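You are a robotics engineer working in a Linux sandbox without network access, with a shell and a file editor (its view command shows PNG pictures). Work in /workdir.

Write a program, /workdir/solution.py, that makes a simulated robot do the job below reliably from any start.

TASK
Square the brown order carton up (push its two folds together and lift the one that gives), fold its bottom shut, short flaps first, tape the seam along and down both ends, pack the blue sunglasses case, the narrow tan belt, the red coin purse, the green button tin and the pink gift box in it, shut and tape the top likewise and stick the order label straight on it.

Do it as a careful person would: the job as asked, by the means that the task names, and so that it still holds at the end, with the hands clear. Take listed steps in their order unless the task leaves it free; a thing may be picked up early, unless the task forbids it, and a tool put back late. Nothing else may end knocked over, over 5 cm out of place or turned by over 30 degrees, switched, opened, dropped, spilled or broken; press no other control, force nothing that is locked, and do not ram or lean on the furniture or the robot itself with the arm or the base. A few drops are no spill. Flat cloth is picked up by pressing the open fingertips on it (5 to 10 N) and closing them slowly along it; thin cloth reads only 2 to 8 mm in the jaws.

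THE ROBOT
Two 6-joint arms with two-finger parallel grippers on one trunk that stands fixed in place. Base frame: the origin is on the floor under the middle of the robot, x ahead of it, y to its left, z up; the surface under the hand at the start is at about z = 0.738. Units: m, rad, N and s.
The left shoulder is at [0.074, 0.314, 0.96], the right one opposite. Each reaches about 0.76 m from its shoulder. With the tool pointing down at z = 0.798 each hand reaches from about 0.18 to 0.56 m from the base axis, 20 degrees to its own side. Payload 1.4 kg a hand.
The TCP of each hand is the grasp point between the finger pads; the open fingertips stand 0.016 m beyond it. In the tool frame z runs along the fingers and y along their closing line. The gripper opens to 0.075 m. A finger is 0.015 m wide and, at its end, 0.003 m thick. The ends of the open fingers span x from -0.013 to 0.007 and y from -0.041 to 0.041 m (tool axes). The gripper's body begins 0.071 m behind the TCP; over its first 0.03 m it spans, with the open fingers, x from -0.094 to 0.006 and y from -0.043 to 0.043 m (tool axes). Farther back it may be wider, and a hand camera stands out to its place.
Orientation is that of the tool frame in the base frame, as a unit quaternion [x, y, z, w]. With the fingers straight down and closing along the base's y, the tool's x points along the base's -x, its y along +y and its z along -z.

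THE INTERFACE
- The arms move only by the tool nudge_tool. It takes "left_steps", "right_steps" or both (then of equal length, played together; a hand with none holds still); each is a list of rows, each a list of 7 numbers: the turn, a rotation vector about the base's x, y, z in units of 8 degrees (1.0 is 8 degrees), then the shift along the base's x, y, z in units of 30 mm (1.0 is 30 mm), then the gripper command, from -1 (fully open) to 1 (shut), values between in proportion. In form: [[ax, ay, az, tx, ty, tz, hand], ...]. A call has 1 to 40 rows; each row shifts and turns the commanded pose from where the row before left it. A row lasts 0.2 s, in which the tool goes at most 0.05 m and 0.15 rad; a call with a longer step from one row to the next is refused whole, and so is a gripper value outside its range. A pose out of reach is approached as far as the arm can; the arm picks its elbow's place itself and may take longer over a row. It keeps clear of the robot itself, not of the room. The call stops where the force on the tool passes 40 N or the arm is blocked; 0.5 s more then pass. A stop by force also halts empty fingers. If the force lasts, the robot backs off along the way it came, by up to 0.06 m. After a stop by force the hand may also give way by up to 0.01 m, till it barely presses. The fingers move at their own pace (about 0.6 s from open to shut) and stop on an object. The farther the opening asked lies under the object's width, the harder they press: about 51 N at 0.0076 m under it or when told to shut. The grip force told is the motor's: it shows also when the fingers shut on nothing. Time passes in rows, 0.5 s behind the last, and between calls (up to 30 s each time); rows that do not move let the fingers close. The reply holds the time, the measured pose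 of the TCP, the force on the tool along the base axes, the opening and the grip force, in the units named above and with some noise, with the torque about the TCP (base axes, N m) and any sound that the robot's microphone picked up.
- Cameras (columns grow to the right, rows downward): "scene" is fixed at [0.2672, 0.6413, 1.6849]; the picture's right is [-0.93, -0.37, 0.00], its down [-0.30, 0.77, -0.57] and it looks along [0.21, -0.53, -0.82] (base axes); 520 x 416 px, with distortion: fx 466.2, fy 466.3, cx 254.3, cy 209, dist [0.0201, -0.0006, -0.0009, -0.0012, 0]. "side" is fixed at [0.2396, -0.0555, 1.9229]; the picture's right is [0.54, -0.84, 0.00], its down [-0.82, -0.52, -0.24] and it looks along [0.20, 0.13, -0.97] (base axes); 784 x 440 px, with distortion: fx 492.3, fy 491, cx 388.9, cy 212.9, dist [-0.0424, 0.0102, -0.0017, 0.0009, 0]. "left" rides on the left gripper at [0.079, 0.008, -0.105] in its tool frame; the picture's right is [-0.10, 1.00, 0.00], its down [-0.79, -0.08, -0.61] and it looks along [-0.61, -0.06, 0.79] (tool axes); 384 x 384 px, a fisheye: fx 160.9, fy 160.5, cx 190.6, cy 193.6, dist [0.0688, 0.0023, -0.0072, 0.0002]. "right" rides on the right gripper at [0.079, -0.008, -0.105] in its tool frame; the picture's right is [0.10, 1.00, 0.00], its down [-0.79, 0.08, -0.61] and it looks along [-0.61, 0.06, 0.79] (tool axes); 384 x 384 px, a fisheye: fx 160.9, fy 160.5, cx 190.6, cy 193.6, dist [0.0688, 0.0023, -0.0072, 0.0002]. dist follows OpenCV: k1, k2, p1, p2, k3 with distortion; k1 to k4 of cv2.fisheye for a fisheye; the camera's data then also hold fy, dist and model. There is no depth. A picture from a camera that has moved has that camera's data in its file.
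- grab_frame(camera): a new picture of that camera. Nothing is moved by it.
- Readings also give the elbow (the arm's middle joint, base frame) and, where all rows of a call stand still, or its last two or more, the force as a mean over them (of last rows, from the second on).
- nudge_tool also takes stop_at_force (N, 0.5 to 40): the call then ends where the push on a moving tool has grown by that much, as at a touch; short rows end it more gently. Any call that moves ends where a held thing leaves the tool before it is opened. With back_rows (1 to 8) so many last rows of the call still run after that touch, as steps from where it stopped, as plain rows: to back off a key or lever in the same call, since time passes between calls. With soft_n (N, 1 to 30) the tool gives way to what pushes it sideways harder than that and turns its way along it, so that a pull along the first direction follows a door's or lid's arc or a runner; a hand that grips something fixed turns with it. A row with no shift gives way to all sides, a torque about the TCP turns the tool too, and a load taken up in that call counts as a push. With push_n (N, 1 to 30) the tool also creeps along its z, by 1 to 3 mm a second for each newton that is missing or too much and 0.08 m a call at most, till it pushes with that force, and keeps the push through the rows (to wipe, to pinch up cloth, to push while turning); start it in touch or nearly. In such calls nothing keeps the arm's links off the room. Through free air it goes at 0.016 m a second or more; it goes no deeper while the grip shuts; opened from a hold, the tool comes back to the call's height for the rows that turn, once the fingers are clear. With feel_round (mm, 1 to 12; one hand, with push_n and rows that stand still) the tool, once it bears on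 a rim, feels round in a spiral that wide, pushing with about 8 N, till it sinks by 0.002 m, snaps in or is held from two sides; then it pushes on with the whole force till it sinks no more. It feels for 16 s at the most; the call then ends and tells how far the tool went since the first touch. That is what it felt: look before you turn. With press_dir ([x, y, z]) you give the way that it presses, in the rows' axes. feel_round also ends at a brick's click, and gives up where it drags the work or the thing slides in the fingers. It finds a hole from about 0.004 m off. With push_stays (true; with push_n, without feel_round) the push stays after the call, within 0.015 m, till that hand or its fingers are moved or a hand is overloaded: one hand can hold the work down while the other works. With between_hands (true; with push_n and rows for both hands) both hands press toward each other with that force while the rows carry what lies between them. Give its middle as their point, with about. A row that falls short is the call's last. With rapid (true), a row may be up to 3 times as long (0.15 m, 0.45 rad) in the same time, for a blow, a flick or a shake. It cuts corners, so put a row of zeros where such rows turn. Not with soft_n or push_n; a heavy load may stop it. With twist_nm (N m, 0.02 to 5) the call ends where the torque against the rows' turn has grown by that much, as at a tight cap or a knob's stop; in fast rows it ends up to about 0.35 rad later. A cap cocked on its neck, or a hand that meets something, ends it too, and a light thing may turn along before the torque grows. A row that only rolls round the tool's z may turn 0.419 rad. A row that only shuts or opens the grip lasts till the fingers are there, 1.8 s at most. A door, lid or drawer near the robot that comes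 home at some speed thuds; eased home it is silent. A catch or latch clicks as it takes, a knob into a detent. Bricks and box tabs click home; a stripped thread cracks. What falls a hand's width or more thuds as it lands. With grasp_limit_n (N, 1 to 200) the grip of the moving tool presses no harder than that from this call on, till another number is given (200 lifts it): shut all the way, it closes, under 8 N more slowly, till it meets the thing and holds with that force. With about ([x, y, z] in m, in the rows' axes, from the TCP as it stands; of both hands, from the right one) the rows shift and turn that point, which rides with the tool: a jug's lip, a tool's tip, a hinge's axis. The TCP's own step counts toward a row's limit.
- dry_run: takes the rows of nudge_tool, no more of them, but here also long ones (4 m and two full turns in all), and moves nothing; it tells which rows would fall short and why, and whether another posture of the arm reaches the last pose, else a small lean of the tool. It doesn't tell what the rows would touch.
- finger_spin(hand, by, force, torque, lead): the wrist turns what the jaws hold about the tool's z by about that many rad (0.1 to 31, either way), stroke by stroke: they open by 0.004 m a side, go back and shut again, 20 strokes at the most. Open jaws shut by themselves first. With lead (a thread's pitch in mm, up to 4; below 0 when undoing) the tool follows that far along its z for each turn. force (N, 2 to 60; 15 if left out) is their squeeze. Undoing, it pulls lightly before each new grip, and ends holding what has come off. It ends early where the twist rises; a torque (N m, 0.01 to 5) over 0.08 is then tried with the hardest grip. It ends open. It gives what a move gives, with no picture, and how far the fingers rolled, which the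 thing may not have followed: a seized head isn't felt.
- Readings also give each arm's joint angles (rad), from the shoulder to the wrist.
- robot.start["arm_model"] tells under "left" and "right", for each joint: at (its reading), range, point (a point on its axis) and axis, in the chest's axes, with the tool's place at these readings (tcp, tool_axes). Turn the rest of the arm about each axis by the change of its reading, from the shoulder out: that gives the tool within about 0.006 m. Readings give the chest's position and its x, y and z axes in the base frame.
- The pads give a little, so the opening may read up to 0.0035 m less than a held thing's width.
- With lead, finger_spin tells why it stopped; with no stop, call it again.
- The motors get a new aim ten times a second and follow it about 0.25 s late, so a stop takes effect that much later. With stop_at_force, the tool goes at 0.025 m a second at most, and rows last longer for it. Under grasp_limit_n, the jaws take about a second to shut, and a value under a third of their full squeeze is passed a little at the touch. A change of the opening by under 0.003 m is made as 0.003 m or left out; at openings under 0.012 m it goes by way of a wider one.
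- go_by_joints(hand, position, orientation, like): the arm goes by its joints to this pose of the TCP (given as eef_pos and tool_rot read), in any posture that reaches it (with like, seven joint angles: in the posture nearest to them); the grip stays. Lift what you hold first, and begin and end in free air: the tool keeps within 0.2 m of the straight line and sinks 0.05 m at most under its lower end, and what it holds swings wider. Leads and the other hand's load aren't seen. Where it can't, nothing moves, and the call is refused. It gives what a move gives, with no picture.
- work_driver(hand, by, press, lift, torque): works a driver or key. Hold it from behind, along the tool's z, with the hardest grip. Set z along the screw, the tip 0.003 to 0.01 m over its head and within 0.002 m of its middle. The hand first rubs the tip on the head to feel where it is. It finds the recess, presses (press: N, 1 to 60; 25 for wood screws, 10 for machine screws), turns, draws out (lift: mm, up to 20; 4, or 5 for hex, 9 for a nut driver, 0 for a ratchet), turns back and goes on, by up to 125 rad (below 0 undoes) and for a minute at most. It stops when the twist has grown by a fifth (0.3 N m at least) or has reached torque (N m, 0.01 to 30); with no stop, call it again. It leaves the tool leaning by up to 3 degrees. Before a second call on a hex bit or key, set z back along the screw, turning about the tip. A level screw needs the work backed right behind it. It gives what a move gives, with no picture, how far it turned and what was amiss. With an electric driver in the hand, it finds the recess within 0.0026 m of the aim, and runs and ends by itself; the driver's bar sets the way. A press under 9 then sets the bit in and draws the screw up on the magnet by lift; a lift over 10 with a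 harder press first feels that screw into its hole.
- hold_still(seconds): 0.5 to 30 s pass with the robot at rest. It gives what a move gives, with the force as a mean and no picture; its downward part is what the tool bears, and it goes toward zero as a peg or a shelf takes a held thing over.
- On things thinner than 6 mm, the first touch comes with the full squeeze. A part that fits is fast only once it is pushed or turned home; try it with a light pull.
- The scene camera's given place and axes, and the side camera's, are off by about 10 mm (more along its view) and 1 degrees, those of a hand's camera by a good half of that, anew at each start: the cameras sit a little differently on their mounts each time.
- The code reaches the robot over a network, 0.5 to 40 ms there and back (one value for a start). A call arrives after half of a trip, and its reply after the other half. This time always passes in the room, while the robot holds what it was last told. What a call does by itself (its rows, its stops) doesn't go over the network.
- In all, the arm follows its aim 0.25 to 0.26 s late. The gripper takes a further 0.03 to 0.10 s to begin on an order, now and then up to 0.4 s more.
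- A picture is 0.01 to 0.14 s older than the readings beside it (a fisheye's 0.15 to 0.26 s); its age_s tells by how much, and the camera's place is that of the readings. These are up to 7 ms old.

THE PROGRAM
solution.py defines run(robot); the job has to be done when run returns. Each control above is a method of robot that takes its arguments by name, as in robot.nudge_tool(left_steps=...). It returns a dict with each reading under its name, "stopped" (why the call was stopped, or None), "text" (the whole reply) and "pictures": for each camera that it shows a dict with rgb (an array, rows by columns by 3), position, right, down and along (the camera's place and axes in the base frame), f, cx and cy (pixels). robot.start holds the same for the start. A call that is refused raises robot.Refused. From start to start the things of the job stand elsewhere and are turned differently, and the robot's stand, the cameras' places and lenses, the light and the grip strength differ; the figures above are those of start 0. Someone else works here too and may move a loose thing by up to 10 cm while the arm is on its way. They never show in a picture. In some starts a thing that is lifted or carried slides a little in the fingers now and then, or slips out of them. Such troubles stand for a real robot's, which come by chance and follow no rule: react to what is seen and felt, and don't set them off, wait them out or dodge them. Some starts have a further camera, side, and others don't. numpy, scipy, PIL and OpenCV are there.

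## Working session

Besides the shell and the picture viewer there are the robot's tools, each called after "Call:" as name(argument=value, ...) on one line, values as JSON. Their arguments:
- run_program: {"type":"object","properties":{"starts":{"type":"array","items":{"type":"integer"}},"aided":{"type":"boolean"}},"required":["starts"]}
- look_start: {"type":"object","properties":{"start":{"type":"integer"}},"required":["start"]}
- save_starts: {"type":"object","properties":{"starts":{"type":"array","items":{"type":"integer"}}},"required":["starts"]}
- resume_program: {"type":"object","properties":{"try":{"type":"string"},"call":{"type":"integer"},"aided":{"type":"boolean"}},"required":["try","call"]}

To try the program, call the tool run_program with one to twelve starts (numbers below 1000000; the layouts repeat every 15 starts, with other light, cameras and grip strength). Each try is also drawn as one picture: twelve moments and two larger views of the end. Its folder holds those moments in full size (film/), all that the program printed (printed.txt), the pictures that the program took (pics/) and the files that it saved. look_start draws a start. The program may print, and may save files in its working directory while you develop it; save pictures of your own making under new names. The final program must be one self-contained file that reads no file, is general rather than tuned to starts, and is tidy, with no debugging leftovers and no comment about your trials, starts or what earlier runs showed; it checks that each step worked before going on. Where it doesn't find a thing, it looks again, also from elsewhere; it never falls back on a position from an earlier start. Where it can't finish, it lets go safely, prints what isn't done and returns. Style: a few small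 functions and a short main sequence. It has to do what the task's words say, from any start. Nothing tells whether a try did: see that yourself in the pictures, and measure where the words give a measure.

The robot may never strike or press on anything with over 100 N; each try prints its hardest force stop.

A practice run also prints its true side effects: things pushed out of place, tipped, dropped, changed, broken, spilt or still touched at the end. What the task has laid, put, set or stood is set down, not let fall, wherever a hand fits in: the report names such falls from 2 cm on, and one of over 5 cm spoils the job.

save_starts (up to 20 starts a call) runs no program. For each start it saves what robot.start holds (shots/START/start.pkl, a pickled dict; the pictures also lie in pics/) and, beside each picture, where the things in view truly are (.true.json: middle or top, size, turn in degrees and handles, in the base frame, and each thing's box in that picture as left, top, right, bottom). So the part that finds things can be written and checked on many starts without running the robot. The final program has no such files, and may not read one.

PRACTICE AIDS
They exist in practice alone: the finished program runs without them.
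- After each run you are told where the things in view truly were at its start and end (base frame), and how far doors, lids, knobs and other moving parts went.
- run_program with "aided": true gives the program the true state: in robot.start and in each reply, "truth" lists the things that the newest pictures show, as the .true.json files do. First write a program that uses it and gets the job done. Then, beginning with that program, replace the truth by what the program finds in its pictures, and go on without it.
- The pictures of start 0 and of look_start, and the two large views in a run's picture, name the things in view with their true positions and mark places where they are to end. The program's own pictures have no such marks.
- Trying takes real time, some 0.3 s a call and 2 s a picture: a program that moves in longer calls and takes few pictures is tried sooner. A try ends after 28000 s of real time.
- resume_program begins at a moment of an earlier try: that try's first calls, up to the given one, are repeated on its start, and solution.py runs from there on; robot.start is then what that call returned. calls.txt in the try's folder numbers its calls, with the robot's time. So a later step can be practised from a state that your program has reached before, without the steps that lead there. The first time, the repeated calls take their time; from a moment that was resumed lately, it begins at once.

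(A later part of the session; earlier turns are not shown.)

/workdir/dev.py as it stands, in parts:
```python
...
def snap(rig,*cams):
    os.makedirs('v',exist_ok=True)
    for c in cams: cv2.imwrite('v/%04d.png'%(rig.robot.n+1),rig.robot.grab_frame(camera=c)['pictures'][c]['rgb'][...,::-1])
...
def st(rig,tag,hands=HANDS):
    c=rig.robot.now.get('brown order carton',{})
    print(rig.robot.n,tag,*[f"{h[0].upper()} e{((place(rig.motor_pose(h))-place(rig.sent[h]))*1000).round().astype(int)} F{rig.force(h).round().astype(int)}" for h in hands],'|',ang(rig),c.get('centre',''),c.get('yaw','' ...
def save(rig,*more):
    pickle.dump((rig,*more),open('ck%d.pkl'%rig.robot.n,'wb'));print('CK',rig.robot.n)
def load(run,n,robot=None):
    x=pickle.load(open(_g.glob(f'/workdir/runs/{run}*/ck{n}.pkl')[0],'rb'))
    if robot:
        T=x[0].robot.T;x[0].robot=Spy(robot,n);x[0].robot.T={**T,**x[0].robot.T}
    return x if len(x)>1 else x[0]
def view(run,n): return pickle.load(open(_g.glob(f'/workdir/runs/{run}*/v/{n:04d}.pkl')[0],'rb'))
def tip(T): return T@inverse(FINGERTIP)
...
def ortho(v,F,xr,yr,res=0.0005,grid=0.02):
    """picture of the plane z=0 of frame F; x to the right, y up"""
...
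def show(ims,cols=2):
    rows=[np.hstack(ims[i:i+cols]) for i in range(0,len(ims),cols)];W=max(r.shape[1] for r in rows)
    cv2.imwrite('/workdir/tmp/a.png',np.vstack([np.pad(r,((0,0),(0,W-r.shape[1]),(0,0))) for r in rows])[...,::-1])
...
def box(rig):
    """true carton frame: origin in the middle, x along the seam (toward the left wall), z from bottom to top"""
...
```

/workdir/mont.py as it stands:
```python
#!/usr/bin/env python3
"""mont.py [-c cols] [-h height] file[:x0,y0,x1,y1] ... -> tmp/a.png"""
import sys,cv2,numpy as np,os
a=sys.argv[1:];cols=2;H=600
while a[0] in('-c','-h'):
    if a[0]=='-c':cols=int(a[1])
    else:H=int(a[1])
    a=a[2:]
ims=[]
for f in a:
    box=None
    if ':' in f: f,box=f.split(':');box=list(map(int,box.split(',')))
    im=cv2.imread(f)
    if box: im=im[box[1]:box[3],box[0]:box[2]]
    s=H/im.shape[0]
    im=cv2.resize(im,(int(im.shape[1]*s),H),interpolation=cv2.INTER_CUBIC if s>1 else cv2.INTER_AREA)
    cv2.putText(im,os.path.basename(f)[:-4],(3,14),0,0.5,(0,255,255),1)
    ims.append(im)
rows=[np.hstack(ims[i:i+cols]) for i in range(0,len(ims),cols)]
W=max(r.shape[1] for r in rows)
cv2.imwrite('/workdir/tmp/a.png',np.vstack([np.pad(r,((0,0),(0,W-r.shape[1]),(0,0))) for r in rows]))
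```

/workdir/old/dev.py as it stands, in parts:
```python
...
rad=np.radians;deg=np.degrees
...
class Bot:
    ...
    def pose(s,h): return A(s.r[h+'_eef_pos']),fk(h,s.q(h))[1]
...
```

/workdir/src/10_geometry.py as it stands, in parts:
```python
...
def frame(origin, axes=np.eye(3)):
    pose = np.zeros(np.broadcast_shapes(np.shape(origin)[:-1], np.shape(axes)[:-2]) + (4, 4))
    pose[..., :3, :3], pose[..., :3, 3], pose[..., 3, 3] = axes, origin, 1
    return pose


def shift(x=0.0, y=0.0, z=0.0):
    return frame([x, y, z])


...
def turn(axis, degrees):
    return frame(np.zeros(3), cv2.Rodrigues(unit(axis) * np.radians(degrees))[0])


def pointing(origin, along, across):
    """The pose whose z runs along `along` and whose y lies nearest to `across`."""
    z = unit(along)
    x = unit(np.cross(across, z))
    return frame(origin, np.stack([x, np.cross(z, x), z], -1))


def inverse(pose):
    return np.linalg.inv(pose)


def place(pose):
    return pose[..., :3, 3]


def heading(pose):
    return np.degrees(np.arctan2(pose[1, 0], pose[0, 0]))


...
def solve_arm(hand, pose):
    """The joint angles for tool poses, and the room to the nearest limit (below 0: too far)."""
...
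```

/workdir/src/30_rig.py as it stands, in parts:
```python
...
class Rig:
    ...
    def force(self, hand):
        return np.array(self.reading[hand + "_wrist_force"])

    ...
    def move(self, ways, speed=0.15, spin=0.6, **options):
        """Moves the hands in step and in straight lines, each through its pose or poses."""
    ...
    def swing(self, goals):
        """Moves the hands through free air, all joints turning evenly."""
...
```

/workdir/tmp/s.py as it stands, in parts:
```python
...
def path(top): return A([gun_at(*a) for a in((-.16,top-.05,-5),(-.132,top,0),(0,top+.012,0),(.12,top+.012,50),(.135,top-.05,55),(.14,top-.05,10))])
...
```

Call:
resume_program(try="031_start4", call=98, aided=true)

```text
start 4: the program ran to its end; ended at 161 s after 10 calls; force stops 0; side effects: none; picture: runs/035_start4/film.png
truly, at the start (base frame, m): brown order carton middle [0.511, 0.155, 0.741], turned -95.0 degrees; blue sunglasses case middle [0.521, 0.509, 0.76], turned -55.0 degrees; brown order carton inside top [0.467, 0.159, 0.828], turned -95.0 degrees; narrow tan belt middle [0.565, 0.595, 0.757], turned -58.0 degrees; red coin purse middle [0.47, 0.43, 0.755], turned -53.0 degrees; green button tin middle [0.617, 0.51, 0.755], turned -38.0 degrees; pink gift box middle [0.419, 0.51, 0.758], turned -64.0 degrees; order label middle [0.549, -0.458, 0.814], turned -74.0 degrees; brown order carton back bottom flap middle [0.403, -0.006, 0.751], turned to 0.0 degrees (shut 90.0, open 0.0); brown order carton right bottom flap middle [0.404, -0.041, 0.744], turned to -0.0 degrees (shut 90.0, open 0.0); brown order carton front bottom flap middle [0.418, 0.163, 0.741], turned to 0.0 degrees (shut 90.0, open 0.0); brown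 order carton back wall middle [0.497, -0.014, 0.751], turned to 178.0 degrees (shut 90.0, open 0.0); brown order carton left bottom flap middle [0.425, 0.198, 0.748], turned to 0.0 degrees (shut 90.0, open 0.0); brown order carton left wall middle [0.514, 0.19, 0.748], turned to 2.0 degrees (shut 90.0, open 0.0); brown order carton back top flap middle [0.59, -0.022, 0.751], turned to 0.0 degrees (shut 90.0, open 0.0); cream picking tray middle [0.519, 0.508, 0.745], turned -58.0 degrees
truly, at the end (base frame, m): brown order carton middle [0.334, 0.004, 0.876], turned -89.0 degrees; blue sunglasses case middle [0.521, 0.509, 0.76], turned -55.0 degrees; brown order carton inside top [0.421, 0.006, 0.92], turned -89.0 degrees; narrow tan belt middle [0.565, 0.595, 0.757], turned -58.0 degrees; red coin purse middle [0.47, 0.43, 0.755], turned -53.0 degrees; green button tin middle [0.617, 0.51, 0.755], turned -38.0 degrees; pink gift box middle [0.419, 0.51, 0.758], turned -64.0 degrees; order label middle [0.549, -0.458, 0.814], turned -74.0 degrees; brown order carton right wall middle [0.423, -0.12, 0.876], turned to 87.1 degrees (shut 90.0, open 0.0); brown order carton left wall middle [0.419, 0.123, 0.876], turned to 87.1 degrees (shut 90.0, open 0.0); brown order carton right bottom flap middle [0.423, -0.12, 0.966], turned to -0.0 degrees (shut 90.0, open 0.0); brown order carton left bottom flap middle [0.419, 0.123, 0.966], turned to 0.0 degrees (shut 90.0, open 0.0); brown order carton left top flap middle [0.419, 0.122, 0.786], turned to 1.3 degrees (shut 90.0, open 0.0); brown order carton right top flap middle [0.423, -0.12, 0.786], turned to 0.0 degrees (shut 90.0, open 0.0); brown order carton back wall middle [0.507, -0.001, 0.876], turned to 92.9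 degrees (shut 90.0, open 0.0); red tape gun middle [0.49, -0.282, 0.768], turned 2.0 degrees
truly, parts that move: brown order carton back bottom flap turns from 90 (shut) to 0 (open) degrees: 0 at the start, 0 to 0.1 on the way, 0.1 at the end; brown order carton right bottom flap turns from 90 (shut) to 0 (open) degrees: -0 at the start, -0 to -0 on the way, -0 at the end; brown order carton front bottom flap turns from 90 (shut) to 0 (open) degrees: 0 at the start, 0 to 0 on the way, 0 at the end; brown order carton back wall turns from 90 (shut) to 0 (open) degrees: 178 at the start, 91.5 to 178 on the way, 92.9 at the end; brown order carton left bottom flap turns from 90 (shut) to 0 (open) degrees: 0 at the start, 0 to 0 on the way, 0 at the end; brown order carton left wall turns from 90 (shut) to 0 (open) degrees: 2 at the start, 2 to 88.5 on the way, 87.1 at the end; brown order carton back top flap turns from 90 (shut) to 0 (open) degrees: 0 at the start, 0 to 0 on the way, 0 at the end; brown order carton right wall turns from 90 (shut) to 0 (open) degrees: 88.5 at the start, 86.9 to 88.5 on the way, 87.1 at the end
99 0 L e[ 3  4 -4] F[ 1 11 -2] R e[10  0 -5] F[  0 -10  -2] | ltf=1 lw=88 rw=88 [0.435, 0.005, 0.754] -89.0 0
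100 15 L e[ 2  3 -5] F[ 0  9 -3] R e[ 9  0 -6] F[  0 -10  -2] | ltf=1 lw=88 rw=88 [0.408, 0.004, 0.786] -89.0 16
101 30 L e[ 3  3 -5] F[-1 10 -2] R e[ 7  0 -6] F[ 1 -9 -3] | ltf=1 lw=88 rw=88 [0.385, 0.004, 0.816] -89.0 32
102 45 L e[ 2  3 -4] F[-2 11  0] R e[ 5  0 -6] F[  0 -12  -1] | ltf=1 lw=87 rw=87 [0.363, 0.005, 0.845] -90.0 48
103 60 L e[ 0  3 -3] F[-2 12  0] R e[ 4  0 -2] F[ -2 -12   0] | ltf=1 lw=87 rw=87 [0.346, 0.003, 0.869] -89.0 64
104 75 L e[0 3 0] F[-2 10  0] R e[ 3  0 -1] F[ -1 -10   0] | ltf=1 lw=87 rw=87 [0.335, 0.004, 0.886] -89.0 79
105 90 L e[1 3 0] F[-2 13  0] R e[5 0 0] F[ -2 -12   0] | ltf=1 lw=87 rw=87 [0.332, 0.004, 0.892] -89.0 95
106 down L e[1 3 4] F[-3 11  4] R e[5 0 3] F[ -2 -11   3] | ltf=1 lw=87 rw=86 [0.334, 0.005, 0.876] -89.0 90
108 off L e[ 0 -2  0] F[-1  0  0] R e[3 5 1] F[-2  1  0] | ltf=1 lw=87 rw=87 [0.334, 0.004, 0.876] -89.0 90
[[-0.016  1.    -0.     0.421]
 [ 1.     0.016 -0.     0.002]
 [ 0.    -0.    -1.     0.876]
 [ 0.     0.     0.     1.   ]]
CK 108
```

```bash
cd /workdir; cat >> exp.py <<'E'
def standing(rig):
    B=box(rig);return frame([*place(B)[:2],rig.table])@turn(Z,heading(B)-90)
def short(S,h,phi,r=.06,off=0,lean=32,fwd=15):
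    s=SIDE[h];c,n=np.cos(rad(phi)),np.sin(rad(phi));t=.007+off
    return tip(S@shift(0,s*(.12-r*n+t*c),.183+r*c+t*n)@turn(Y,-fwd)@turn(X,-lean*s)@pointing([0,0,0],-Z,Y))
E
cat > solution.py <<'E'
import sys; sys.path.insert(0,'/workdir')
from exp import *
def run(robot):
    rig=load('035',108,robot);S=standing(rig)
    rig.move({h:shift(0,.04*s,.02)@rig.pose[h] for h,s in SIDE.items()})
    rig.opening={h:0 for h in HANDS}
    rig.swing({h:short(S,h,0,off=.05) for h in HANDS})
    arc=lambda a,b,**k:{h:[short(S,h,p,**k) for p in np.linspace(a,b,7)] for h in HANDS}
    for top,wait in ((45,0),(90,0),(90,15),(120,0),(120,15),(120,30)):
        rig.move(arc(0,top),.08)
        if wait:rig.reading=rig.robot.hold_still(seconds=wait)
        st(rig,(top,wait));rig.move(arc(top,0),.08);st(rig,'back',[])
    rig.robot.hold_still(seconds=15);snap(rig,'scene');st(rig,'later',[]);save(rig)
E
```

```text
(no output)
```

Call:
resume_program(try="035_start4", call=108, aided=true)

```text
start 4: the program ran to its end; ended at 276 s after 19 calls; force stops 0; side effects: none; picture: runs/036_start4/film.png
truly, at the start (base frame, m): brown order carton middle [0.511, 0.155, 0.741], turned -95.0 degrees; blue sunglasses case middle [0.521, 0.509, 0.76], turned -55.0 degrees; brown order carton inside top [0.467, 0.159, 0.828], turned -95.0 degrees; narrow tan belt middle [0.565, 0.595, 0.757], turned -58.0 degrees; red coin purse middle [0.47, 0.43, 0.755], turned -53.0 degrees; green button tin middle [0.617, 0.51, 0.755], turned -38.0 degrees; pink gift box middle [0.419, 0.51, 0.758], turned -64.0 degrees; order label middle [0.549, -0.458, 0.814], turned -74.0 degrees; brown order carton back bottom flap middle [0.403, -0.006, 0.751], turned to 0.0 degrees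 (shut 90.0, open 0.0); brown order carton right bottom flap middle [0.404, -0.041, 0.744], turned to -0.0 degrees (shut 90.0, open 0.0); brown order carton front bottom flap middle [0.418, 0.163, 0.741], turned to 0.0 degrees (shut 90.0, open 0.0); brown order carton back wall middle [0.497, -0.014, 0.751], turned to 178.0 degrees (shut 90.0, open 0.0); brown order carton left bottom flap middle [0.425, 0.198, 0.748], turned to 0.0 degrees (shut 90.0, open 0.0); brown order carton left wall middle [0.514, 0.19, 0.748], turned to 2.0 degrees (shut 90.0, open 0.0); brown order carton back top flap middle [0.59, -0.022, 0.751], turned to 0.0 degrees (shut 90.0, open 0.0); cream picking tray middle [0.519, 0.508, 0.745], turned -58.0 degrees
truly, at the end (base frame, m): brown order carton middle [0.334, 0.004, 0.876], turned -89.0 degrees; blue sunglasses case middle [0.521, 0.509, 0.76], turned -55.0 degrees; brown order carton inside top [0.421, 0.006, 0.92], turned -89.0 degrees; narrow tan belt middle [0.565, 0.595, 0.757], turned -58.0 degrees; red coin purse middle [0.47, 0.43, 0.755], turned -53.0 degrees; green button tin middle [0.617, 0.51, 0.755], turned -38.0 degrees; pink gift box middle [0.419, 0.51, 0.758], turned -64.0 degrees; order label middle [0.549, -0.458, 0.814], turned -74.0 degrees; brown order carton right bottom flap middle [0.423, -0.08, 0.94], turned to 66.3 degrees (shut 90.0, open 0.0); brown order carton left bottom flap middle [0.418, 0.085, 0.939], turned to 66.9 degrees (shut 90.0, open 0.0); brown order carton right wall middle [0.423, -0.119, 0.876], turned to 87.7 degrees (shut 90.0, open 0.0); brown order carton left wall middle [0.419, 0.124, 0.876], turned to 87.7 degrees (shut 90.0, open 0.0); brown order carton front bottom flap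 middle [0.333, 0.004, 0.97], turned to -1.0 degrees (shut 90.0, open 0.0); brown order carton back bottom flap middle [0.508, 0.001, 0.97], turned to -0.8 degrees (shut 90.0, open 0.0); brown order carton back wall middle [0.507, 0.001, 0.876], turned to 92.3 degrees (shut 90.0, open 0.0); brown order carton right top flap middle [0.423, -0.119, 0.786], turned to 0.0 degrees (shut 90.0, open 0.0)
truly, parts that move: brown order carton back bottom flap turns from 90 (shut) to 0 (open) degrees: 0 at the start, -0.8 to 0.1 on the way, -0.8 at the end; brown order carton right bottom flap turns from 90 (shut) to 0 (open) degrees: -0 at the start, -0 to 110.4 on the way, 66.3 at the end; brown order carton front bottom flap turns from 90 (shut) to 0 (open) degrees: 0 at the start, -1 to 0.3 on the way, -1 at the end; brown order carton back wall turns from 90 (shut) to 0 (open) degrees: 178 at the start, 91.5 to 178 on the way, 92.3 at the end; brown order carton left bottom flap turns from 90 (shut) to 0 (open) degrees: 0 at the start, 0 to 111.4 on the way, 66.9 at the end; brown order carton left wall turns from 90 (shut) to 0 (open) degrees: 2 at the start, 2 to 88.5 on the way, 87.7 at the end; brown order carton back top flap turns from 90 (shut) to 0 (open) degrees: 0 at the start, 0 to 0 on the way, 0 at the end; brown order carton right wall turns from 90 (shut) to 0 (open) degrees: 88.5 at the start, 86.9 to 88.5 on the way, 87.7 at the end
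111 (45, 0) L e[-3  7 -2] F[0 4 3] R e[ 1 -4 -2] F[ 1 -5  2] | lbf=37 ltf=1 lw=87 rbf=37 rw=87 [0.334, 0.005, 0.876] -89.0 90
112 back | lbf=16 ltf=1 lw=87 rbf=16 rw=87 [0.334, 0.006, 0.876] -89.0 90
113 (90, 0) L e[-2  0  2] F[-1  2  4] R e[2 1 1] F[-1 -4  4] | fbf=-1 lbf=86 ltf=1 lw=87 rbf=85 rw=87 [0.334, 0.004, 0.876] -89.0 90
114 back | fbf=-1 lbf=42 ltf=1 lw=87 rbf=42 rw=87 [0.334, 0.004, 0.876] -89.0 90
116 (90, 15) L e[-3  0  3] F[-1  2  4] R e[2 4 2] F[ 0 -2  3] | fbf=-1 lbf=85 ltf=1 lw=87 rbf=84 rw=87 [0.334, 0.004, 0.876] -89.0 90
117 back | fbf=-1 lbf=49 lw=87 rbf=49 rw=87 [0.334, 0.004, 0.876] -89.0 90
118 (120, 0) L e[ 0 -5  5] F[1 0 4] R e[4 8 5] F[0 1 4] | fbf=-1 lbf=109 ltf=1 lw=87 rbf=108 rw=87 [0.334, 0.004, 0.876] -89.0 90
119 back | fbf=-1 lbf=56 lw=87 rbf=55 rw=87 [0.334, 0.004, 0.876] -89.0 90
121 (120, 15) L e[ 0 -4  5] F[-1  0  2] R e[3 8 5] F[-1  1  3] | fbf=-1 lbf=110 ltf=1 lw=87 rbf=109 rw=87 [0.334, 0.004, 0.876] -89.0 90
122 back | fbf=-1 lbf=66 lw=87 rbf=65 rw=87 [0.334, 0.004, 0.876] -89.0 90
124 (120, 30) L e[ 0 -4  4] F[-1  0  4] R e[2 7 3] F[2 0 3] | fbf=-1 lbf=111 ltf=1 lw=87 rbf=110 rw=87 [0.334, 0.004, 0.876] -89.0 90
125 back | fbf=-1 lbf=66 lw=87 rbf=66 rw=87 [0.334, 0.004, 0.876] -89.0 90
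127 later | fbf=-1 lbf=66 lw=87 rbf=66 rw=87 [0.334, 0.004, 0.876] -89.0 90
CK 127
```

```bash
cd /workdir; cat >> exp.py <<'E'
def long(S,h,phi,r=.065,off=0,y=.015):
    s=SIDE[h];c,n=np.cos(rad(phi)),np.sin(rad(phi));t=.004+off+.003+.007*abs(c)
    R=turn(Z,phi*.2)@turn(X,-55) if h==LEFT else turn(Z,-45+phi*.3)@turn(X,55)
    return tip(S@shift(s*(.085-r*n+t*c),s*y,.188+r*c+t*n)@R@pointing([0,0,0],-Z,Y))
E
python3 -c "
from exp import *
S=shift(.421,0,.739)
for p in (0,30,60,90): print(*[solve_arm(h,long(S,h,p)) for h in HANDS])
print(*[solve_arm(h,long(S,h,0,.12,.015)) for h in HANDS])"
cat > solution.py <<'E'
import sys; sys.path.insert(0,'/workdir')
from exp import *
def run(robot):
    rig=load('036',127,robot);S=standing(rig)
    arc=lambda a,b,**k:{h:[short(S,h,p,lean=32-max(0,p-100)*.4,**k) for p in np.linspace(a,b,7)] for h in HANDS}
    rig.move(arc(0,145,r=.065),.08);rig.reading=rig.robot.hold_still(seconds=12);st(rig,145);rig.move(arc(145,30),.08);st(rig,'back',[])
    rig.move({h:shift(0,0,.05)@rig.pose[h] for h in HANDS})
    rig.move({h:[long(S,h,0,.115,.015),long(S,h,0,.065,.015)] for h in HANDS});save(rig)
    for p in (0,10,20,30,45,60,75,90,95):
        rig.move({h:long(S,h,p) for h in HANDS},.06);st(rig,p)
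        if abs(rig.force(LEFT)[0])>13:break
    snap(rig,'scene');save(rig)
E
```

```text
(array([0.264, 1.134, 0.294, 1.356, 0.659, 0.441]), np.float64(-0.037116253565454116)) (array([ 0.682, -0.322,  2.42 ,  0.087,  1.486,  1.511]), np.float64(0.5478839940157538))
(array([0.286, 0.659, 1.189, 0.795, 0.711, 0.622]), np.float64(0.6763309967633621)) (array([ 0.524, -0.141,  2.283,  0.082,  1.231,  1.321]), np.float64(0.7381648253710857))
(array([0.312, 0.461, 1.602, 0.459, 0.781, 0.786]), np.float64(0.7460159242553346)) (array([0.424, 0.069, 2.153, 0.08 , 1.033, 1.14 ]), np.float64(0.900961672005562))
(array([0.335, 0.39 , 1.87 , 0.168, 0.86 , 0.924]), np.float64(0.8251325416530945)) (array([0.372, 0.26 , 2.055, 0.091, 0.884, 0.96 ]), np.float64(0.849474938999871))
(array([0.257, 1.08 , 0.24 , 1.473, 0.656, 0.43 ]), np.float64(-0.6425780544671746)) (array([ 0.723, -0.41 ,  2.253,  0.339,  1.52 ,  1.535]), np.float64(0.5239152805919294))
```

Call:
resume_program(try="036_start4", call=127, aided=true)

```text
start 4: the program ran to its end; ended at 303 s after 12 calls; force stops 0; side effects: ord carton back bottom is still touched; ord carton front bottom is still touched; picture: runs/037_start4/film.png
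truly, at the start (base frame, m): brown order carton middle [0.511, 0.155, 0.741], turned -95.0 degrees; blue sunglasses case middle [0.521, 0.509, 0.76], turned -55.0 degrees; brown order carton inside top [0.467, 0.159, 0.828], turned -95.0 degrees; narrow tan belt middle [0.565, 0.595, 0.757], turned -58.0 degrees; red coin purse middle [0.47, 0.43, 0.755], turned -53.0 degrees; green button tin middle [0.617, 0.51, 0.755], turned -38.0 degrees; pink gift box middle [0.419, 0.51, 0.758], turned -64.0 degrees; order label middle [0.549, -0.458, 0.814], turned -74.0 degrees; brown order carton back bottom flap middle [0.403, -0.006, 0.751], turned to 0.0 degrees (shut 90.0, open 0.0); brown order carton right bottom flap middle [0.404, -0.041, 0.744], turned to -0.0 degrees (shut 90.0, open 0.0); brown order carton front bottom flap middle [0.418, 0.163, 0.741], turned to 0.0 degrees (shut 90.0, open 0.0); brown order carton back wall middle [0.497, -0.014, 0.751], turned to 178.0 degrees (shut 90.0, open 0.0); brown order carton left bottom flap middle [0.425, 0.198, 0.748], turned to 0.0 degrees (shut 90.0, open 0.0); brown order carton left wall middle [0.514, 0.19, 0.748], turned to 2.0 degrees (shut 90.0, open 0.0); brown order carton back top flap middle [0.59, -0.022, 0.751], turned to 0.0 degrees (shut 90.0, open 0.0); cream picking tray middle [0.519, 0.508, 0.745], turned -58.0 degrees
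truly, at the end (base frame, m): brown order carton middle [0.347, -0.009, 0.875], turned -76.0 degrees; blue sunglasses case middle [0.521, 0.509, 0.76], turned -55.0 degrees; brown order carton inside top [0.431, 0.012, 0.92], turned -76.0 degrees; narrow tan belt middle [0.565, 0.595, 0.757], turned -58.0 degrees; red coin purse middle [0.47, 0.43, 0.755], turned -53.0 degrees; green button tin middle [0.617, 0.51, 0.755], turned -38.0 degrees; pink gift box middle [0.419, 0.51, 0.758], turned -64.0 degrees; order label middle [0.549, -0.458, 0.814], turned -74.0 degrees; brown order carton back bottom flap middle [0.501, 0.028, 0.966], turned to 20.3 degrees (shut 90.0, open 0.0); brown order carton front bottom flap middle [0.367, -0.004, 0.964], turned to 28.8 degrees (shut 90.0, open 0.0); brown order carton left bottom flap middle [0.412, 0.088, 0.925], turned to 85.6 degrees (shut 90.0, open 0.0); brown order carton right bottom flap middle [0.451, -0.065, 0.927], turned to 83.7 degrees (shut 90.0, open 0.0); brown order carton back wall middle [0.516, 0.032, 0.875], turned to 90.5 degrees (shut 90.0, open 0.0); brown order carton left wall middle [0.402, 0.13, 0.875], turned to 89.4 degrees (shut 90.0, open 0.0); brown order carton right wall middle [0.461, -0.107, 0.875], turned to 89.4 degrees (shut 90.0, open 0.0); brown order carton back top flap middle [0.51, 0.03, 0.782], turned to 7.1 degrees (shut 90.0, open 0.0)
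truly, parts that move: brown order carton back bottom flap turns from 90 (shut) to 0 (open) degrees: 0 at the start, -0.8 to 20.3 on the way, 20.3 at the end; brown order carton right bottom flap turns from 90 (shut) to 0 (open) degrees: -0 at the start, -0 to 135.1 on the way, 83.7 at the end; brown order carton front bottom flap turns from 90 (shut) to 0 (open) degrees: 0 at the start, -1.4 to 28.8 on the way, 28.8 at the end; brown order carton back wall turns from 90 (shut) to 0 (open) degrees: 178 at the start, 90.5 to 178 on the way, 90.5 at the end; brown order carton left bottom flap turns from 90 (shut) to 0 (open) degrees: 0 at the start, 0 to 139.7 on the way, 85.6 at the end; brown order carton left wall turns from 90 (shut) to 0 (open) degrees: 2 at the start, 2 to 89.4 on the way, 89.4 at the end; brown order carton back top flap turns from 90 (shut) to 0 (open) degrees: 0 at the start, 0 to 7.2 on the way, 7.1 at the end; brown order carton right wall turns from 90 (shut) to 0 (open) degrees: 87.1 at the start, 87.1 to 89.4 on the way, 89.4 at the end
129 145 L e[-4 -2  3] F[-1  5  4] R e[-2  5  4] F[ 0 -4  6] | fbf=-1 lbf=139 ltf=1 lw=88 rbf=135 rw=88 [0.332, 0.003, 0.876] -89.0 90
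130 back | fbf=-1 lbf=84 ltf=1 lw=87 rbf=81 rw=87 [0.331, 0.003, 0.876] -89.0 90
!! reach left 7 10 -0.53 [0.249 1.084 0.24  1.458 0.659 0.443]
CK 132
!! reach left 0 2 -0.08 [0.253 1.163 0.24  1.375 0.661 0.449]
133 0 L e[-2 -3  1] F[ 3 -1 -1] R e[1 4 0] F[-2 -1  1] | ftf=1 lbf=84 lw=87 rbf=81 rw=87 [0.331, 0.003, 0.876] -88.0 90
134 10 L e[ 3  0 -2] F[6 0 3] R e[0 5 0] F[-3 -1  0] | bbf=2 fbf=4 lbf=84 lw=88 rbf=81 rw=88 [0.333, 0.003, 0.876] -87.0 90
135 20 L e[ 8  0 -3] F[2 2 0] R e[-3  7  1] F[-4 -3  1] | bbf=8 fbf=10 lbf=84 lw=88 rbf=82 rw=88 [0.332, 0.001, 0.876] -87.0 90
136 30 L e[12  1 -1] F[9 2 4] R e[-5  7  2] F[-7 -2  2] | bbf=13 fbf=18 lbf=84 lw=89 rbf=82 rw=89 [0.332, -0.003, 0.876] -85.0 90
137 45 L e[27  5  5] F[12  7  6] R e[-7  8  7] F[-13  -8  14] | bbf=16 btf=2 fbf=25 lbf=85 lw=89 rbf=82 rw=89 [0.338, -0.005, 0.876] -81.0 90
138 60 L e[42  8 15] F[14 12 12] R e[-8  8 14] F[-14 -12  16] | bbf=20 btf=7 fbf=28 lbf=85 lw=89 rbf=83 rw=89 [0.347, -0.009, 0.875] -76.0 90
CK 139
```

```bash
cd /workdir; sed -i 's/R=turn(Z,phi\*.2)@turn(X,-55)/R=turn(Z,phi*.2)@turn(X,-66+phi*.12)/' exp.py
cat > solution.py <<'E'
import sys; sys.path.insert(0,'/workdir')
from exp import *
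def run(robot):
    rig=load('036',127,robot);S=standing(rig)
    arc=lambda a,b,**k:{h:[short(S,h,p,lean=32-max(0,p-100)*.4,**k) for p in np.linspace(a,b,7)] for h in HANDS}
    rig.move(arc(0,150,r=.06),.1);st(rig,150)
    for p in(160,170):rig.move({h:w[-1] for h,w in arc(0,p,r=.06).items()},.08);st(rig,p)
    rig.reading=rig.robot.hold_still(seconds=10);st(rig,170);rig.move(arc(170,30),.08);st(rig,'back',[])
    rig.move({h:shift(0,0,.05)@rig.pose[h] for h in HANDS})
    rig.move({h:[long(S,h,0,.105,.012),long(S,h,0,.065,.012)] for h in HANDS});save(rig)
    for p in (15,30,45,60,75,90,95):
        rig.move({h:long(S,h,p) for h in HANDS},.06);st(rig,p)
        if abs(rig.force(LEFT)[0])>11:break
    snap(rig,'scene');save(rig)
E
```

```text
(no output)
```

Call:
resume_program(try="036_start4", call=127, aided=true)

```text
start 4: the program ran to its end; ended at 304 s after 15 calls; force stops 0; side effects: ord carton back bottom is still touched; ord carton front bottom is still touched; picture: runs/038_start4/film.png
truly, at the start (base frame, m): brown order carton middle [0.511, 0.155, 0.741], turned -95.0 degrees; blue sunglasses case middle [0.521, 0.509, 0.76], turned -55.0 degrees; brown order carton inside top [0.467, 0.159, 0.828], turned -95.0 degrees; narrow tan belt middle [0.565, 0.595, 0.757], turned -58.0 degrees; red coin purse middle [0.47, 0.43, 0.755], turned -53.0 degrees; green button tin middle [0.617, 0.51, 0.755], turned -38.0 degrees; pink gift box middle [0.419, 0.51, 0.758], turned -64.0 degrees; order label middle [0.549, -0.458, 0.814], turned -74.0 degrees; brown order carton back bottom flap middle [0.403, -0.006, 0.751], turned to 0.0 degrees (shut 90.0, open 0.0); brown order carton right bottom flap middle [0.404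, -0.041, 0.744], turned to -0.0 degrees (shut 90.0, open 0.0); brown order carton front bottom flap middle [0.418, 0.163, 0.741], turned to 0.0 degrees (shut 90.0, open 0.0); brown order carton back wall middle [0.497, -0.014, 0.751], turned to 178.0 degrees (shut 90.0, open 0.0); brown order carton left bottom flap middle [0.425, 0.198, 0.748], turned to 0.0 degrees (shut 90.0, open 0.0); brown order carton left wall middle [0.514, 0.19, 0.748], turned to 2.0 degrees (shut 90.0, open 0.0); brown order carton back top flap middle [0.59, -0.022, 0.751], turned to 0.0 degrees (shut 90.0, open 0.0); cream picking tray middle [0.519, 0.508, 0.745], turned -58.0 degrees
truly, at the end (base frame, m): brown order carton middle [0.328, 0.001, 0.876], turned -80.0 degrees; blue sunglasses case middle [0.521, 0.509, 0.76], turned -55.0 degrees; brown order carton inside top [0.413, 0.016, 0.92], turned -80.0 degrees; narrow tan belt middle [0.565, 0.595, 0.757], turned -58.0 degrees; red coin purse middle [0.47, 0.43, 0.755], turned -53.0 degrees; green button tin middle [0.617, 0.51, 0.755], turned -38.0 degrees; pink gift box middle [0.419, 0.51, 0.758], turned -64.0 degrees; order label middle [0.549, -0.458, 0.814], turned -74.0 degrees; brown order carton back bottom flap middle [0.458, 0.018, 0.935], turned to 78.7 degrees (shut 90.0, open 0.0); brown order carton front bottom flap middle [0.37, 0.008, 0.934], turned to 79.7 degrees (shut 90.0, open 0.0); brown order carton right bottom flap middle [0.43, -0.064, 0.919], turned to 94.3 degrees (shut 90.0, open 0.0); brown order carton left bottom flap middle [0.398, 0.09, 0.919], turned to 94.9 degrees (shut 90.0, open 0.0); brown order carton back wall middle [0.5, 0.025, 0.876], turned to 92.3 degrees (shut 90.0, open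 0.0); brown order carton right wall middle [0.436, -0.107, 0.876], turned to 87.7 degrees (shut 90.0, open 0.0); brown order carton left wall middle [0.392, 0.133, 0.876], turned to 87.7 degrees (shut 90.0, open 0.0); brown order carton back top flap middle [0.5, 0.025, 0.782], turned to -0.4 degrees (shut 90.0, open 0.0)
truly, parts that move: brown order carton back bottom flap turns from 90 (shut) to 0 (open) degrees: 0 at the start, -0.8 to 78.7 on the way, 78.7 at the end; brown order carton right bottom flap turns from 90 (shut) to 0 (open) degrees: -0 at the start, -0 to 154.9 on the way, 94.3 at the end; brown order carton front bottom flap turns from 90 (shut) to 0 (open) degrees: 0 at the start, -1.3 to 79.7 on the way, 79.7 at the end; brown order carton back wall turns from 90 (shut) to 0 (open) degrees: 178 at the start, 90.7 to 178 on the way, 92.3 at the end; brown order carton left bottom flap turns from 90 (shut) to 0 (open) degrees: 0 at the start, 0 to 155.8 on the way, 94.9 at the end; brown order carton left wall turns from 90 (shut) to 0 (open) degrees: 2 at the start, 2 to 89.3 on the way, 87.7 at the end; brown order carton back top flap turns from 90 (shut) to 0 (open) degrees: 0 at the start, -0.6 to 0.6 on the way, -0.4 at the end; brown order carton right wall turns from 90 (shut) to 0 (open) degrees: 87.7 at the start, 87.7 to 89.3 on the way, 87.7 at the end
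128 150 L e[-2 -4  4] F[0 3 6] R e[0 8 5] F[ 0 -2  5] | fbf=-1 lbf=140 ltf=1 lw=88 rbf=136 rw=88 [0.332, 0.003, 0.876] -89.0 90
129 160 L e[-3 -4  3] F[1 2 4] R e[-1  7  4] F[ 0 -3  5] | fbf=-1 lbf=152 ltf=1 lw=88 rbf=146 rw=88 [0.332, 0.003, 0.876] -89.0 90
130 170 L e[-2 -8  5] F[-3  3  5] R e[-1 10  4] F[ 0 -2  5] | fbf=-1 lbf=155 ltf=1 lw=89 rbf=154 rw=89 [0.331, 0.003, 0.876] -89.0 90
131 170 L e[-2 -8  5] F[-3  4  5] R e[-1 10  4] F[-1 -4  4] | fbf=-1 lbf=155 ltf=1 lw=89 rbf=154 rw=89 [0.331, 0.003, 0.876] -89.0 90
132 back | fbf=-1 lbf=94 ltf=1 lw=89 rbf=94 rw=89 [0.33, 0.002, 0.876] -89.0 90
!! reach left 7 10 -0.0 [0.219 1.051 0.434 1.173 0.477 0.533]
CK 134
135 15 L e[ 5 -1 -3] F[6 1 0] R e[-1  5 -1] F[-4 -1  0] | bbf=5 fbf=6 lbf=94 lw=87 rbf=94 rw=87 [0.332, 0.003, 0.876] -82.0 90
136 30 L e[13  1 -2] F[9 0 1] R e[-5  8  1] F[-6 -2  2] | bbf=11 fbf=18 lbf=94 lw=87 rbf=94 rw=87 [0.33, 0.001, 0.876] -80.0 90
137 45 L e[17  1  4] F[9 0 3] R e[-9  9  2] F[-7 -2  3] | bbf=19 fbf=32 lbf=94 lw=87 rbf=94 rw=87 [0.328, 0.001, 0.876] -80.0 90
138 60 L e[16 -1  8] F[7 1 5] R e[-10  10   7] F[-5 -1  4] | bbf=36 fbf=45 lbf=94 lw=87 rbf=94 rw=87 [0.328, 0.001, 0.876] -80.0 90
139 75 L e[11 -3 10] F[6 1 5] R e[-6  9  8] F[-5 -1  4] | bbf=55 fbf=61 lbf=94 lw=87 rbf=94 rw=87 [0.328, 0.001, 0.876] -80.0 90
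140 90 L e[ 8 -4 10] F[4 2 5] R e[-3  9 10] F[-4  1  3] | bbf=74 fbf=75 lbf=94 lw=87 rbf=94 rw=87 [0.328, 0.001, 0.876] -80.0 90
141 95 L e[ 7 -4 11] F[3 1 6] R e[-2  9 10] F[-2  1  3] | bbf=78 fbf=79 lbf=94 lw=87 rbf=94 rw=87 [0.328, 0.001, 0.876] -80.0 90
CK 142
```

```bash
cd /workdir; ls tmp runs/009*/v runs/010*/v runs/011*/v runs/014*/v | tr '\n' ' '; tail -n +3 runs/011*/solution.py; tail -n +3 runs/014*/solution.py; python3 -c "
from dev import *
ims=[]
for f in sorted(_g.glob('runs/009*/v/*.pkl')+_g.glob('runs/010*/v/*.pkl')) if 0 else []: pass
import glob
for f in sorted(glob.glob('runs/009*/v/*.pkl')+glob.glob('runs/010*/v/*.pkl')+glob.glob('runs/011*/v/*.pkl')):
    v=pickle.load(open(f,'rb'));print(f,v.hand,place(inverse(frame([.488,-.281,.768])@turn(Z,3))@v.pose))
"
```

```text
runs/009_start4/v: 0040.png 0041.png 0051.png 0052.png 0053.png  runs/010_start4/v: 0027.pkl 0027.png 0029.pkl 0029.png 0031.pkl 0031.png  runs/011_start4/v: 0028.pkl 0028.png 0030.pkl 0030.png 0032.pkl 0032.png 0034.pkl 0034.png 0035.pkl 0035.png 0036.png  runs/014_start4/v: 0042.png 0043.png 0044.png 0048.png 0049.png 0050.png 0056.png  tmp: a.png b.png c.png med_left.png med_right.png s.py s2.py t.py def run(robot):
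    rig=load('008',25,robot)
    G=frame([0.488,-0.281,0.768])@turn(Z,3);g=hold(30,-.045,-.006)
    rig.opening[RIGHT]=.06
    rig.swing({RIGHT:shift(z=.08)@G@g});rig.move({RIGHT:G@g});rig.look(RIGHT);rig.grip({RIGHT:0});ft(rig,'grip');rig.look(RIGHT)
    rig.move({RIGHT:shift(z=.2)@G@g});ft(rig,'lift');rig.look(RIGHT)
    rig.swing({RIGHT:gun([.53,-.06,.83],185,10)@g,LEFT:pointing([.5,.11,.87],[0.1,-1,-.3],-X)});ft(rig,'turned')
    rig.look(RIGHT);rig.look(LEFT);snap(rig,'scene');print(rig.robot.now.get('red tape gun'));save(rig)
def run(robot):
    rig=load('008',25,robot)
    c=rig.robot.T['brown order carton'];zt=c['foot_top_z'][0]
    C=frame(c['centre'][:2]+[zt])@turn(Z,c['yaw']+90)@shift(0,.12,0)
    P=lambda a,z,t:tip(C@shift(0,-a,z)@turn(X,t)@turn(Y,-20)@pointing([0,0,0],-Z,Y))
    rig.swing({LEFT:P(-.02,.08,-8),RIGHT:P(.425,.08,8)})
    rig.move({LEFT:P(-.015,.002,-8),RIGHT:P(.421,.003,8)})
    rig.move({LEFT:P(.004,.001,-8),RIGHT:P(.400,.003,8)},.04);st(rig,'touch')
    for d in (.01,.016,.022,.028,.034,.04,.046):
        rig.move({LEFT:P(d,0.001,-8),RIGHT:P(.406-d,.04,8)},.04);st(rig,d)
        if rig.robot.T['left wall']['now']>6:break
    def at(th,sq,ll,lr):
        p=A([.24+.166*np.cos(rad(th)),.166*np.sin(rad(th))]);u=unit(p)*sq
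        return {LEFT:P(u[0]-.003,0,-ll),RIGHT:P(*(p-u+[.003,-.003]),lr)}
    for th,sq,ll,lr in ((20,.014,10,5),(30,.012,12,2),(45,.01,18,-3),(60,.008,25,-8),(75,.008,33,-12),(90,.008,42,-15)):
        rig.move(at(th,sq,ll,lr),.06);st(rig,th)
    snap(rig,'scene','left','right');save(rig)
    for top in (105,115,125):
        rig.move(at(top,.008,top-63,-15),.06);st(rig,top)
    snap(rig,'scene','left','right')
    for th in (110,100,90,80,70):
        rig.move(at(th,.004,55,-15),.06);st(rig,th)
    snap(rig,'scene');save(rig)
runs/010_start4/v/0027.pkl right [-0.     0.     0.191]
runs/010_start4/v/0029.pkl right [0.058 0.071 0.101]
runs/010_start4/v/0031.pkl right [ 0.038 -0.038  0.1  ]
runs/011_start4/v/0028.pkl right [-0.152 -0.019  0.036]
runs/011_start4/v/0030.pkl right [-0.152 -0.02   0.035]
runs/011_start4/v/0032.pkl right [-0.16  -0.022  0.231]
runs/011_start4/v/0034.pkl right [0.037 0.184 0.343]
runs/011_start4/v/0035.pkl left [0.017 0.466 0.208]
```

```bash
cd /workdir; python3 -c "
from dev import *
G=frame([.488,-.281,.768])@turn(Z,3)
ims=[ortho(view('010',27),G@shift(z=.025),(-.17,.19),(-.11,.10),.0004)]
ims.append(ortho(view('010',31),G@shift(z=.02),(0.0,.2),(-.105,.042),.00028))
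h=min(i.shape[0] for i in ims);show([i[:h] for i in ims])
"; cp tmp/a.png tmp/b.png; python3 mont.py -c 3 -h 480 runs/010*/v/0029.png:60,20,330,260 runs/010*/v/0031.png:60,20,330,260 runs/011*/v/0035.png:110,20,290,200; python3 -c "
import cv2,numpy as np
a,b=cv2.imread('/workdir/tmp/a.png'),cv2.imread('/workdir/tmp/b.png');w=min(a.shape[1],b.shape[1]);cv2.imwrite('/workdir/tmp/a.png',np.vstack([b[:,:w],a[:,:w]]))"; tail -n +3 runs/013*/solution.py
```

```text
def run(robot):
    rig=load('012',49,robot)
    g=hold(30,-.045,-.006)
    P=lambda s,z,l:gun(A([.58,-.06,z])+s*A([np.cos(rad(183)),np.sin(rad(183)),0]),183,l)@g
    rig.move({RIGHT:P(.12,.758,20)},.04);ft(rig,'hard')
    rig.move({RIGHT:P(.0,.758,20)},.04);ft(rig,'back');rig.look(LEFT)
    rig.move({RIGHT:P(.0,.758,45)},.04);ft(rig,'lean')
    rig.move({RIGHT:P(.07,.758,45)},.04);ft(rig,'fwd');rig.look(LEFT)
    rig.move({RIGHT:P(.07,.86,45)},.04);ft(rig,'up');rig.look(LEFT)
    rig.move({RIGHT:shift(0,.08,0)@P(-.02,.90,30)});rig.look(LEFT)
    rig.move({RIGHT:shift(0,.08,0)@P(.12,.90,30)});rig.look(LEFT)
    rig.move({RIGHT:shift(0,.08,0)@P(.10,.95,40)});rig.look(LEFT)[ WARN:0@0.005] global loadsave.cpp:275 findDecoder imread_('runs/010*/v/0029.png'): can't open/read file: check file path/integrity
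Traceback (most recent call last):
  File "/workdir/mont.py", line 14, in <module>
    if box: im=im[box[1]:box[3],box[0]:box[2]]
               ~~^^^^^^^^^^^^^^^^^^^^^^^^^^^^^
TypeError: 'NoneType' object is not subscriptable
```

View /workdir/tmp/a.png

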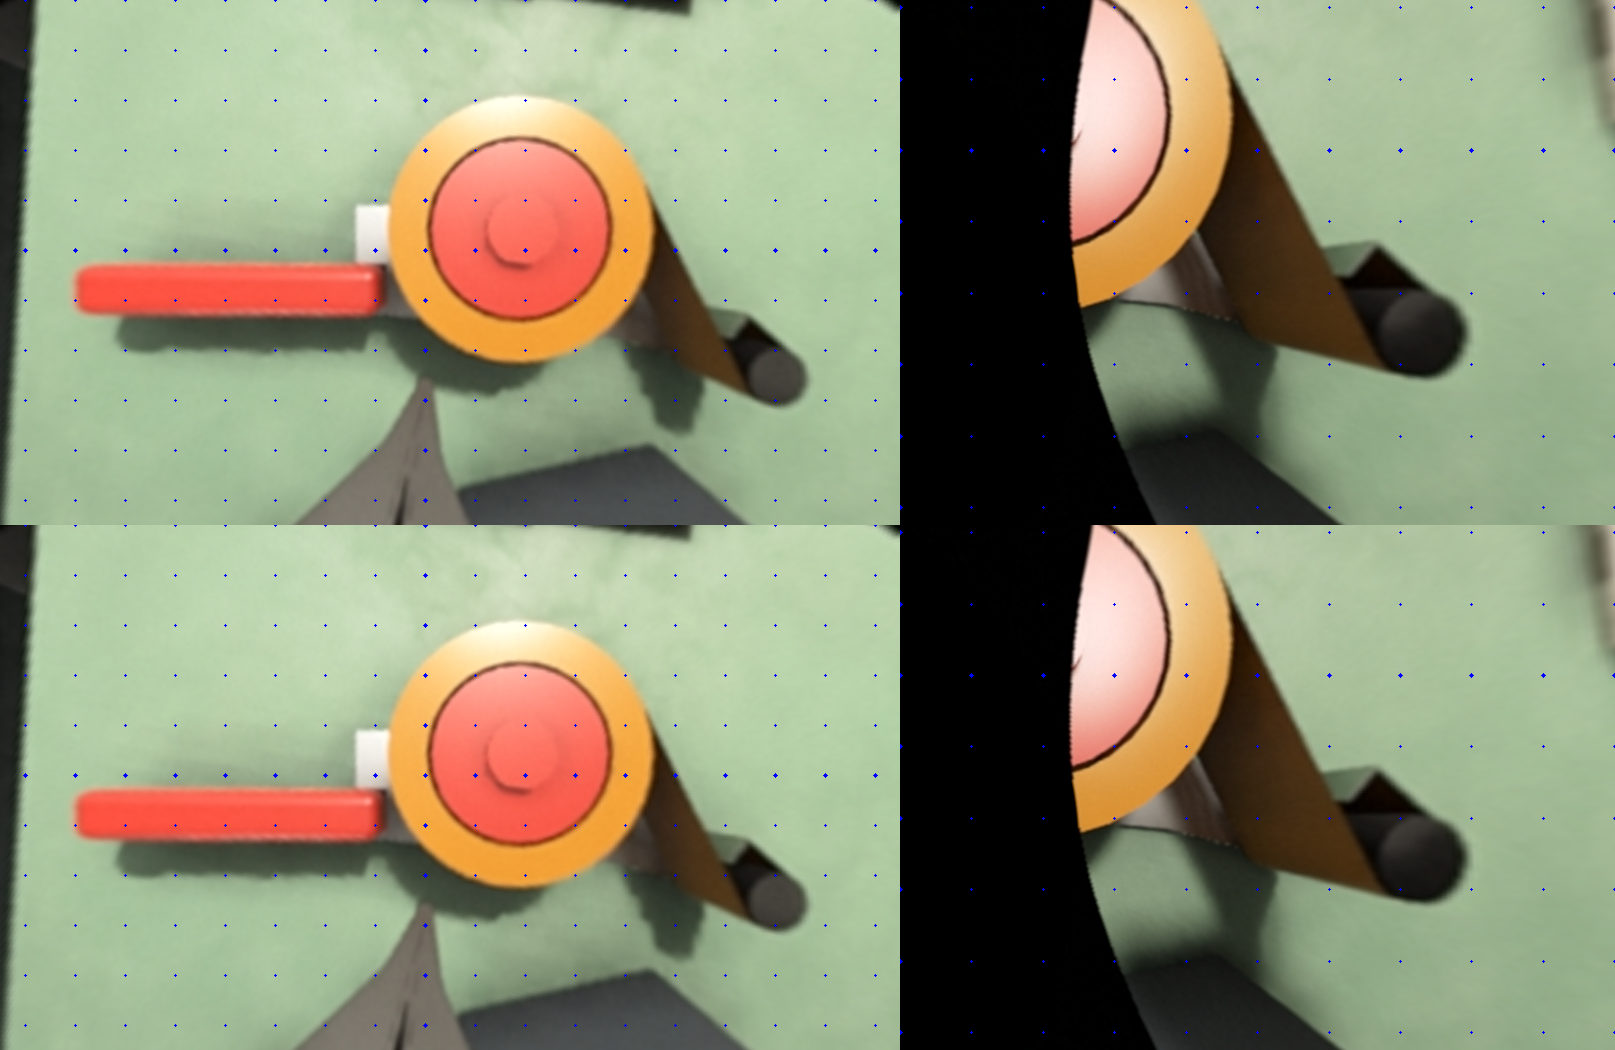

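```bash
cd /workdir; ls runs/013*/v runs/012*/v| tr '\n' ' '; f=$(ls runs/013_start4/v/*.png | tail -3); python3 mont.py -c 2 -h 560 runs/010_start4/v/0029.png:40,0,340,260 $(for x in $f; do echo $x:60,0,330,230; done)
```

```text
runs/012_start4/v: 0039.pkl 0039.png 0043.pkl 0043.png 0049.pkl 0049.png 0051.pkl 0051.png 0053.pkl 0053.png 0055.pkl 0055.png  runs/013_start4/v: 0052.pkl 0052.png 0055.pkl 0055.png 0057.pkl 0057.png 0059.pkl 0059.png 0061.pkl 0061.png 0063.pkl 0063.png 
```

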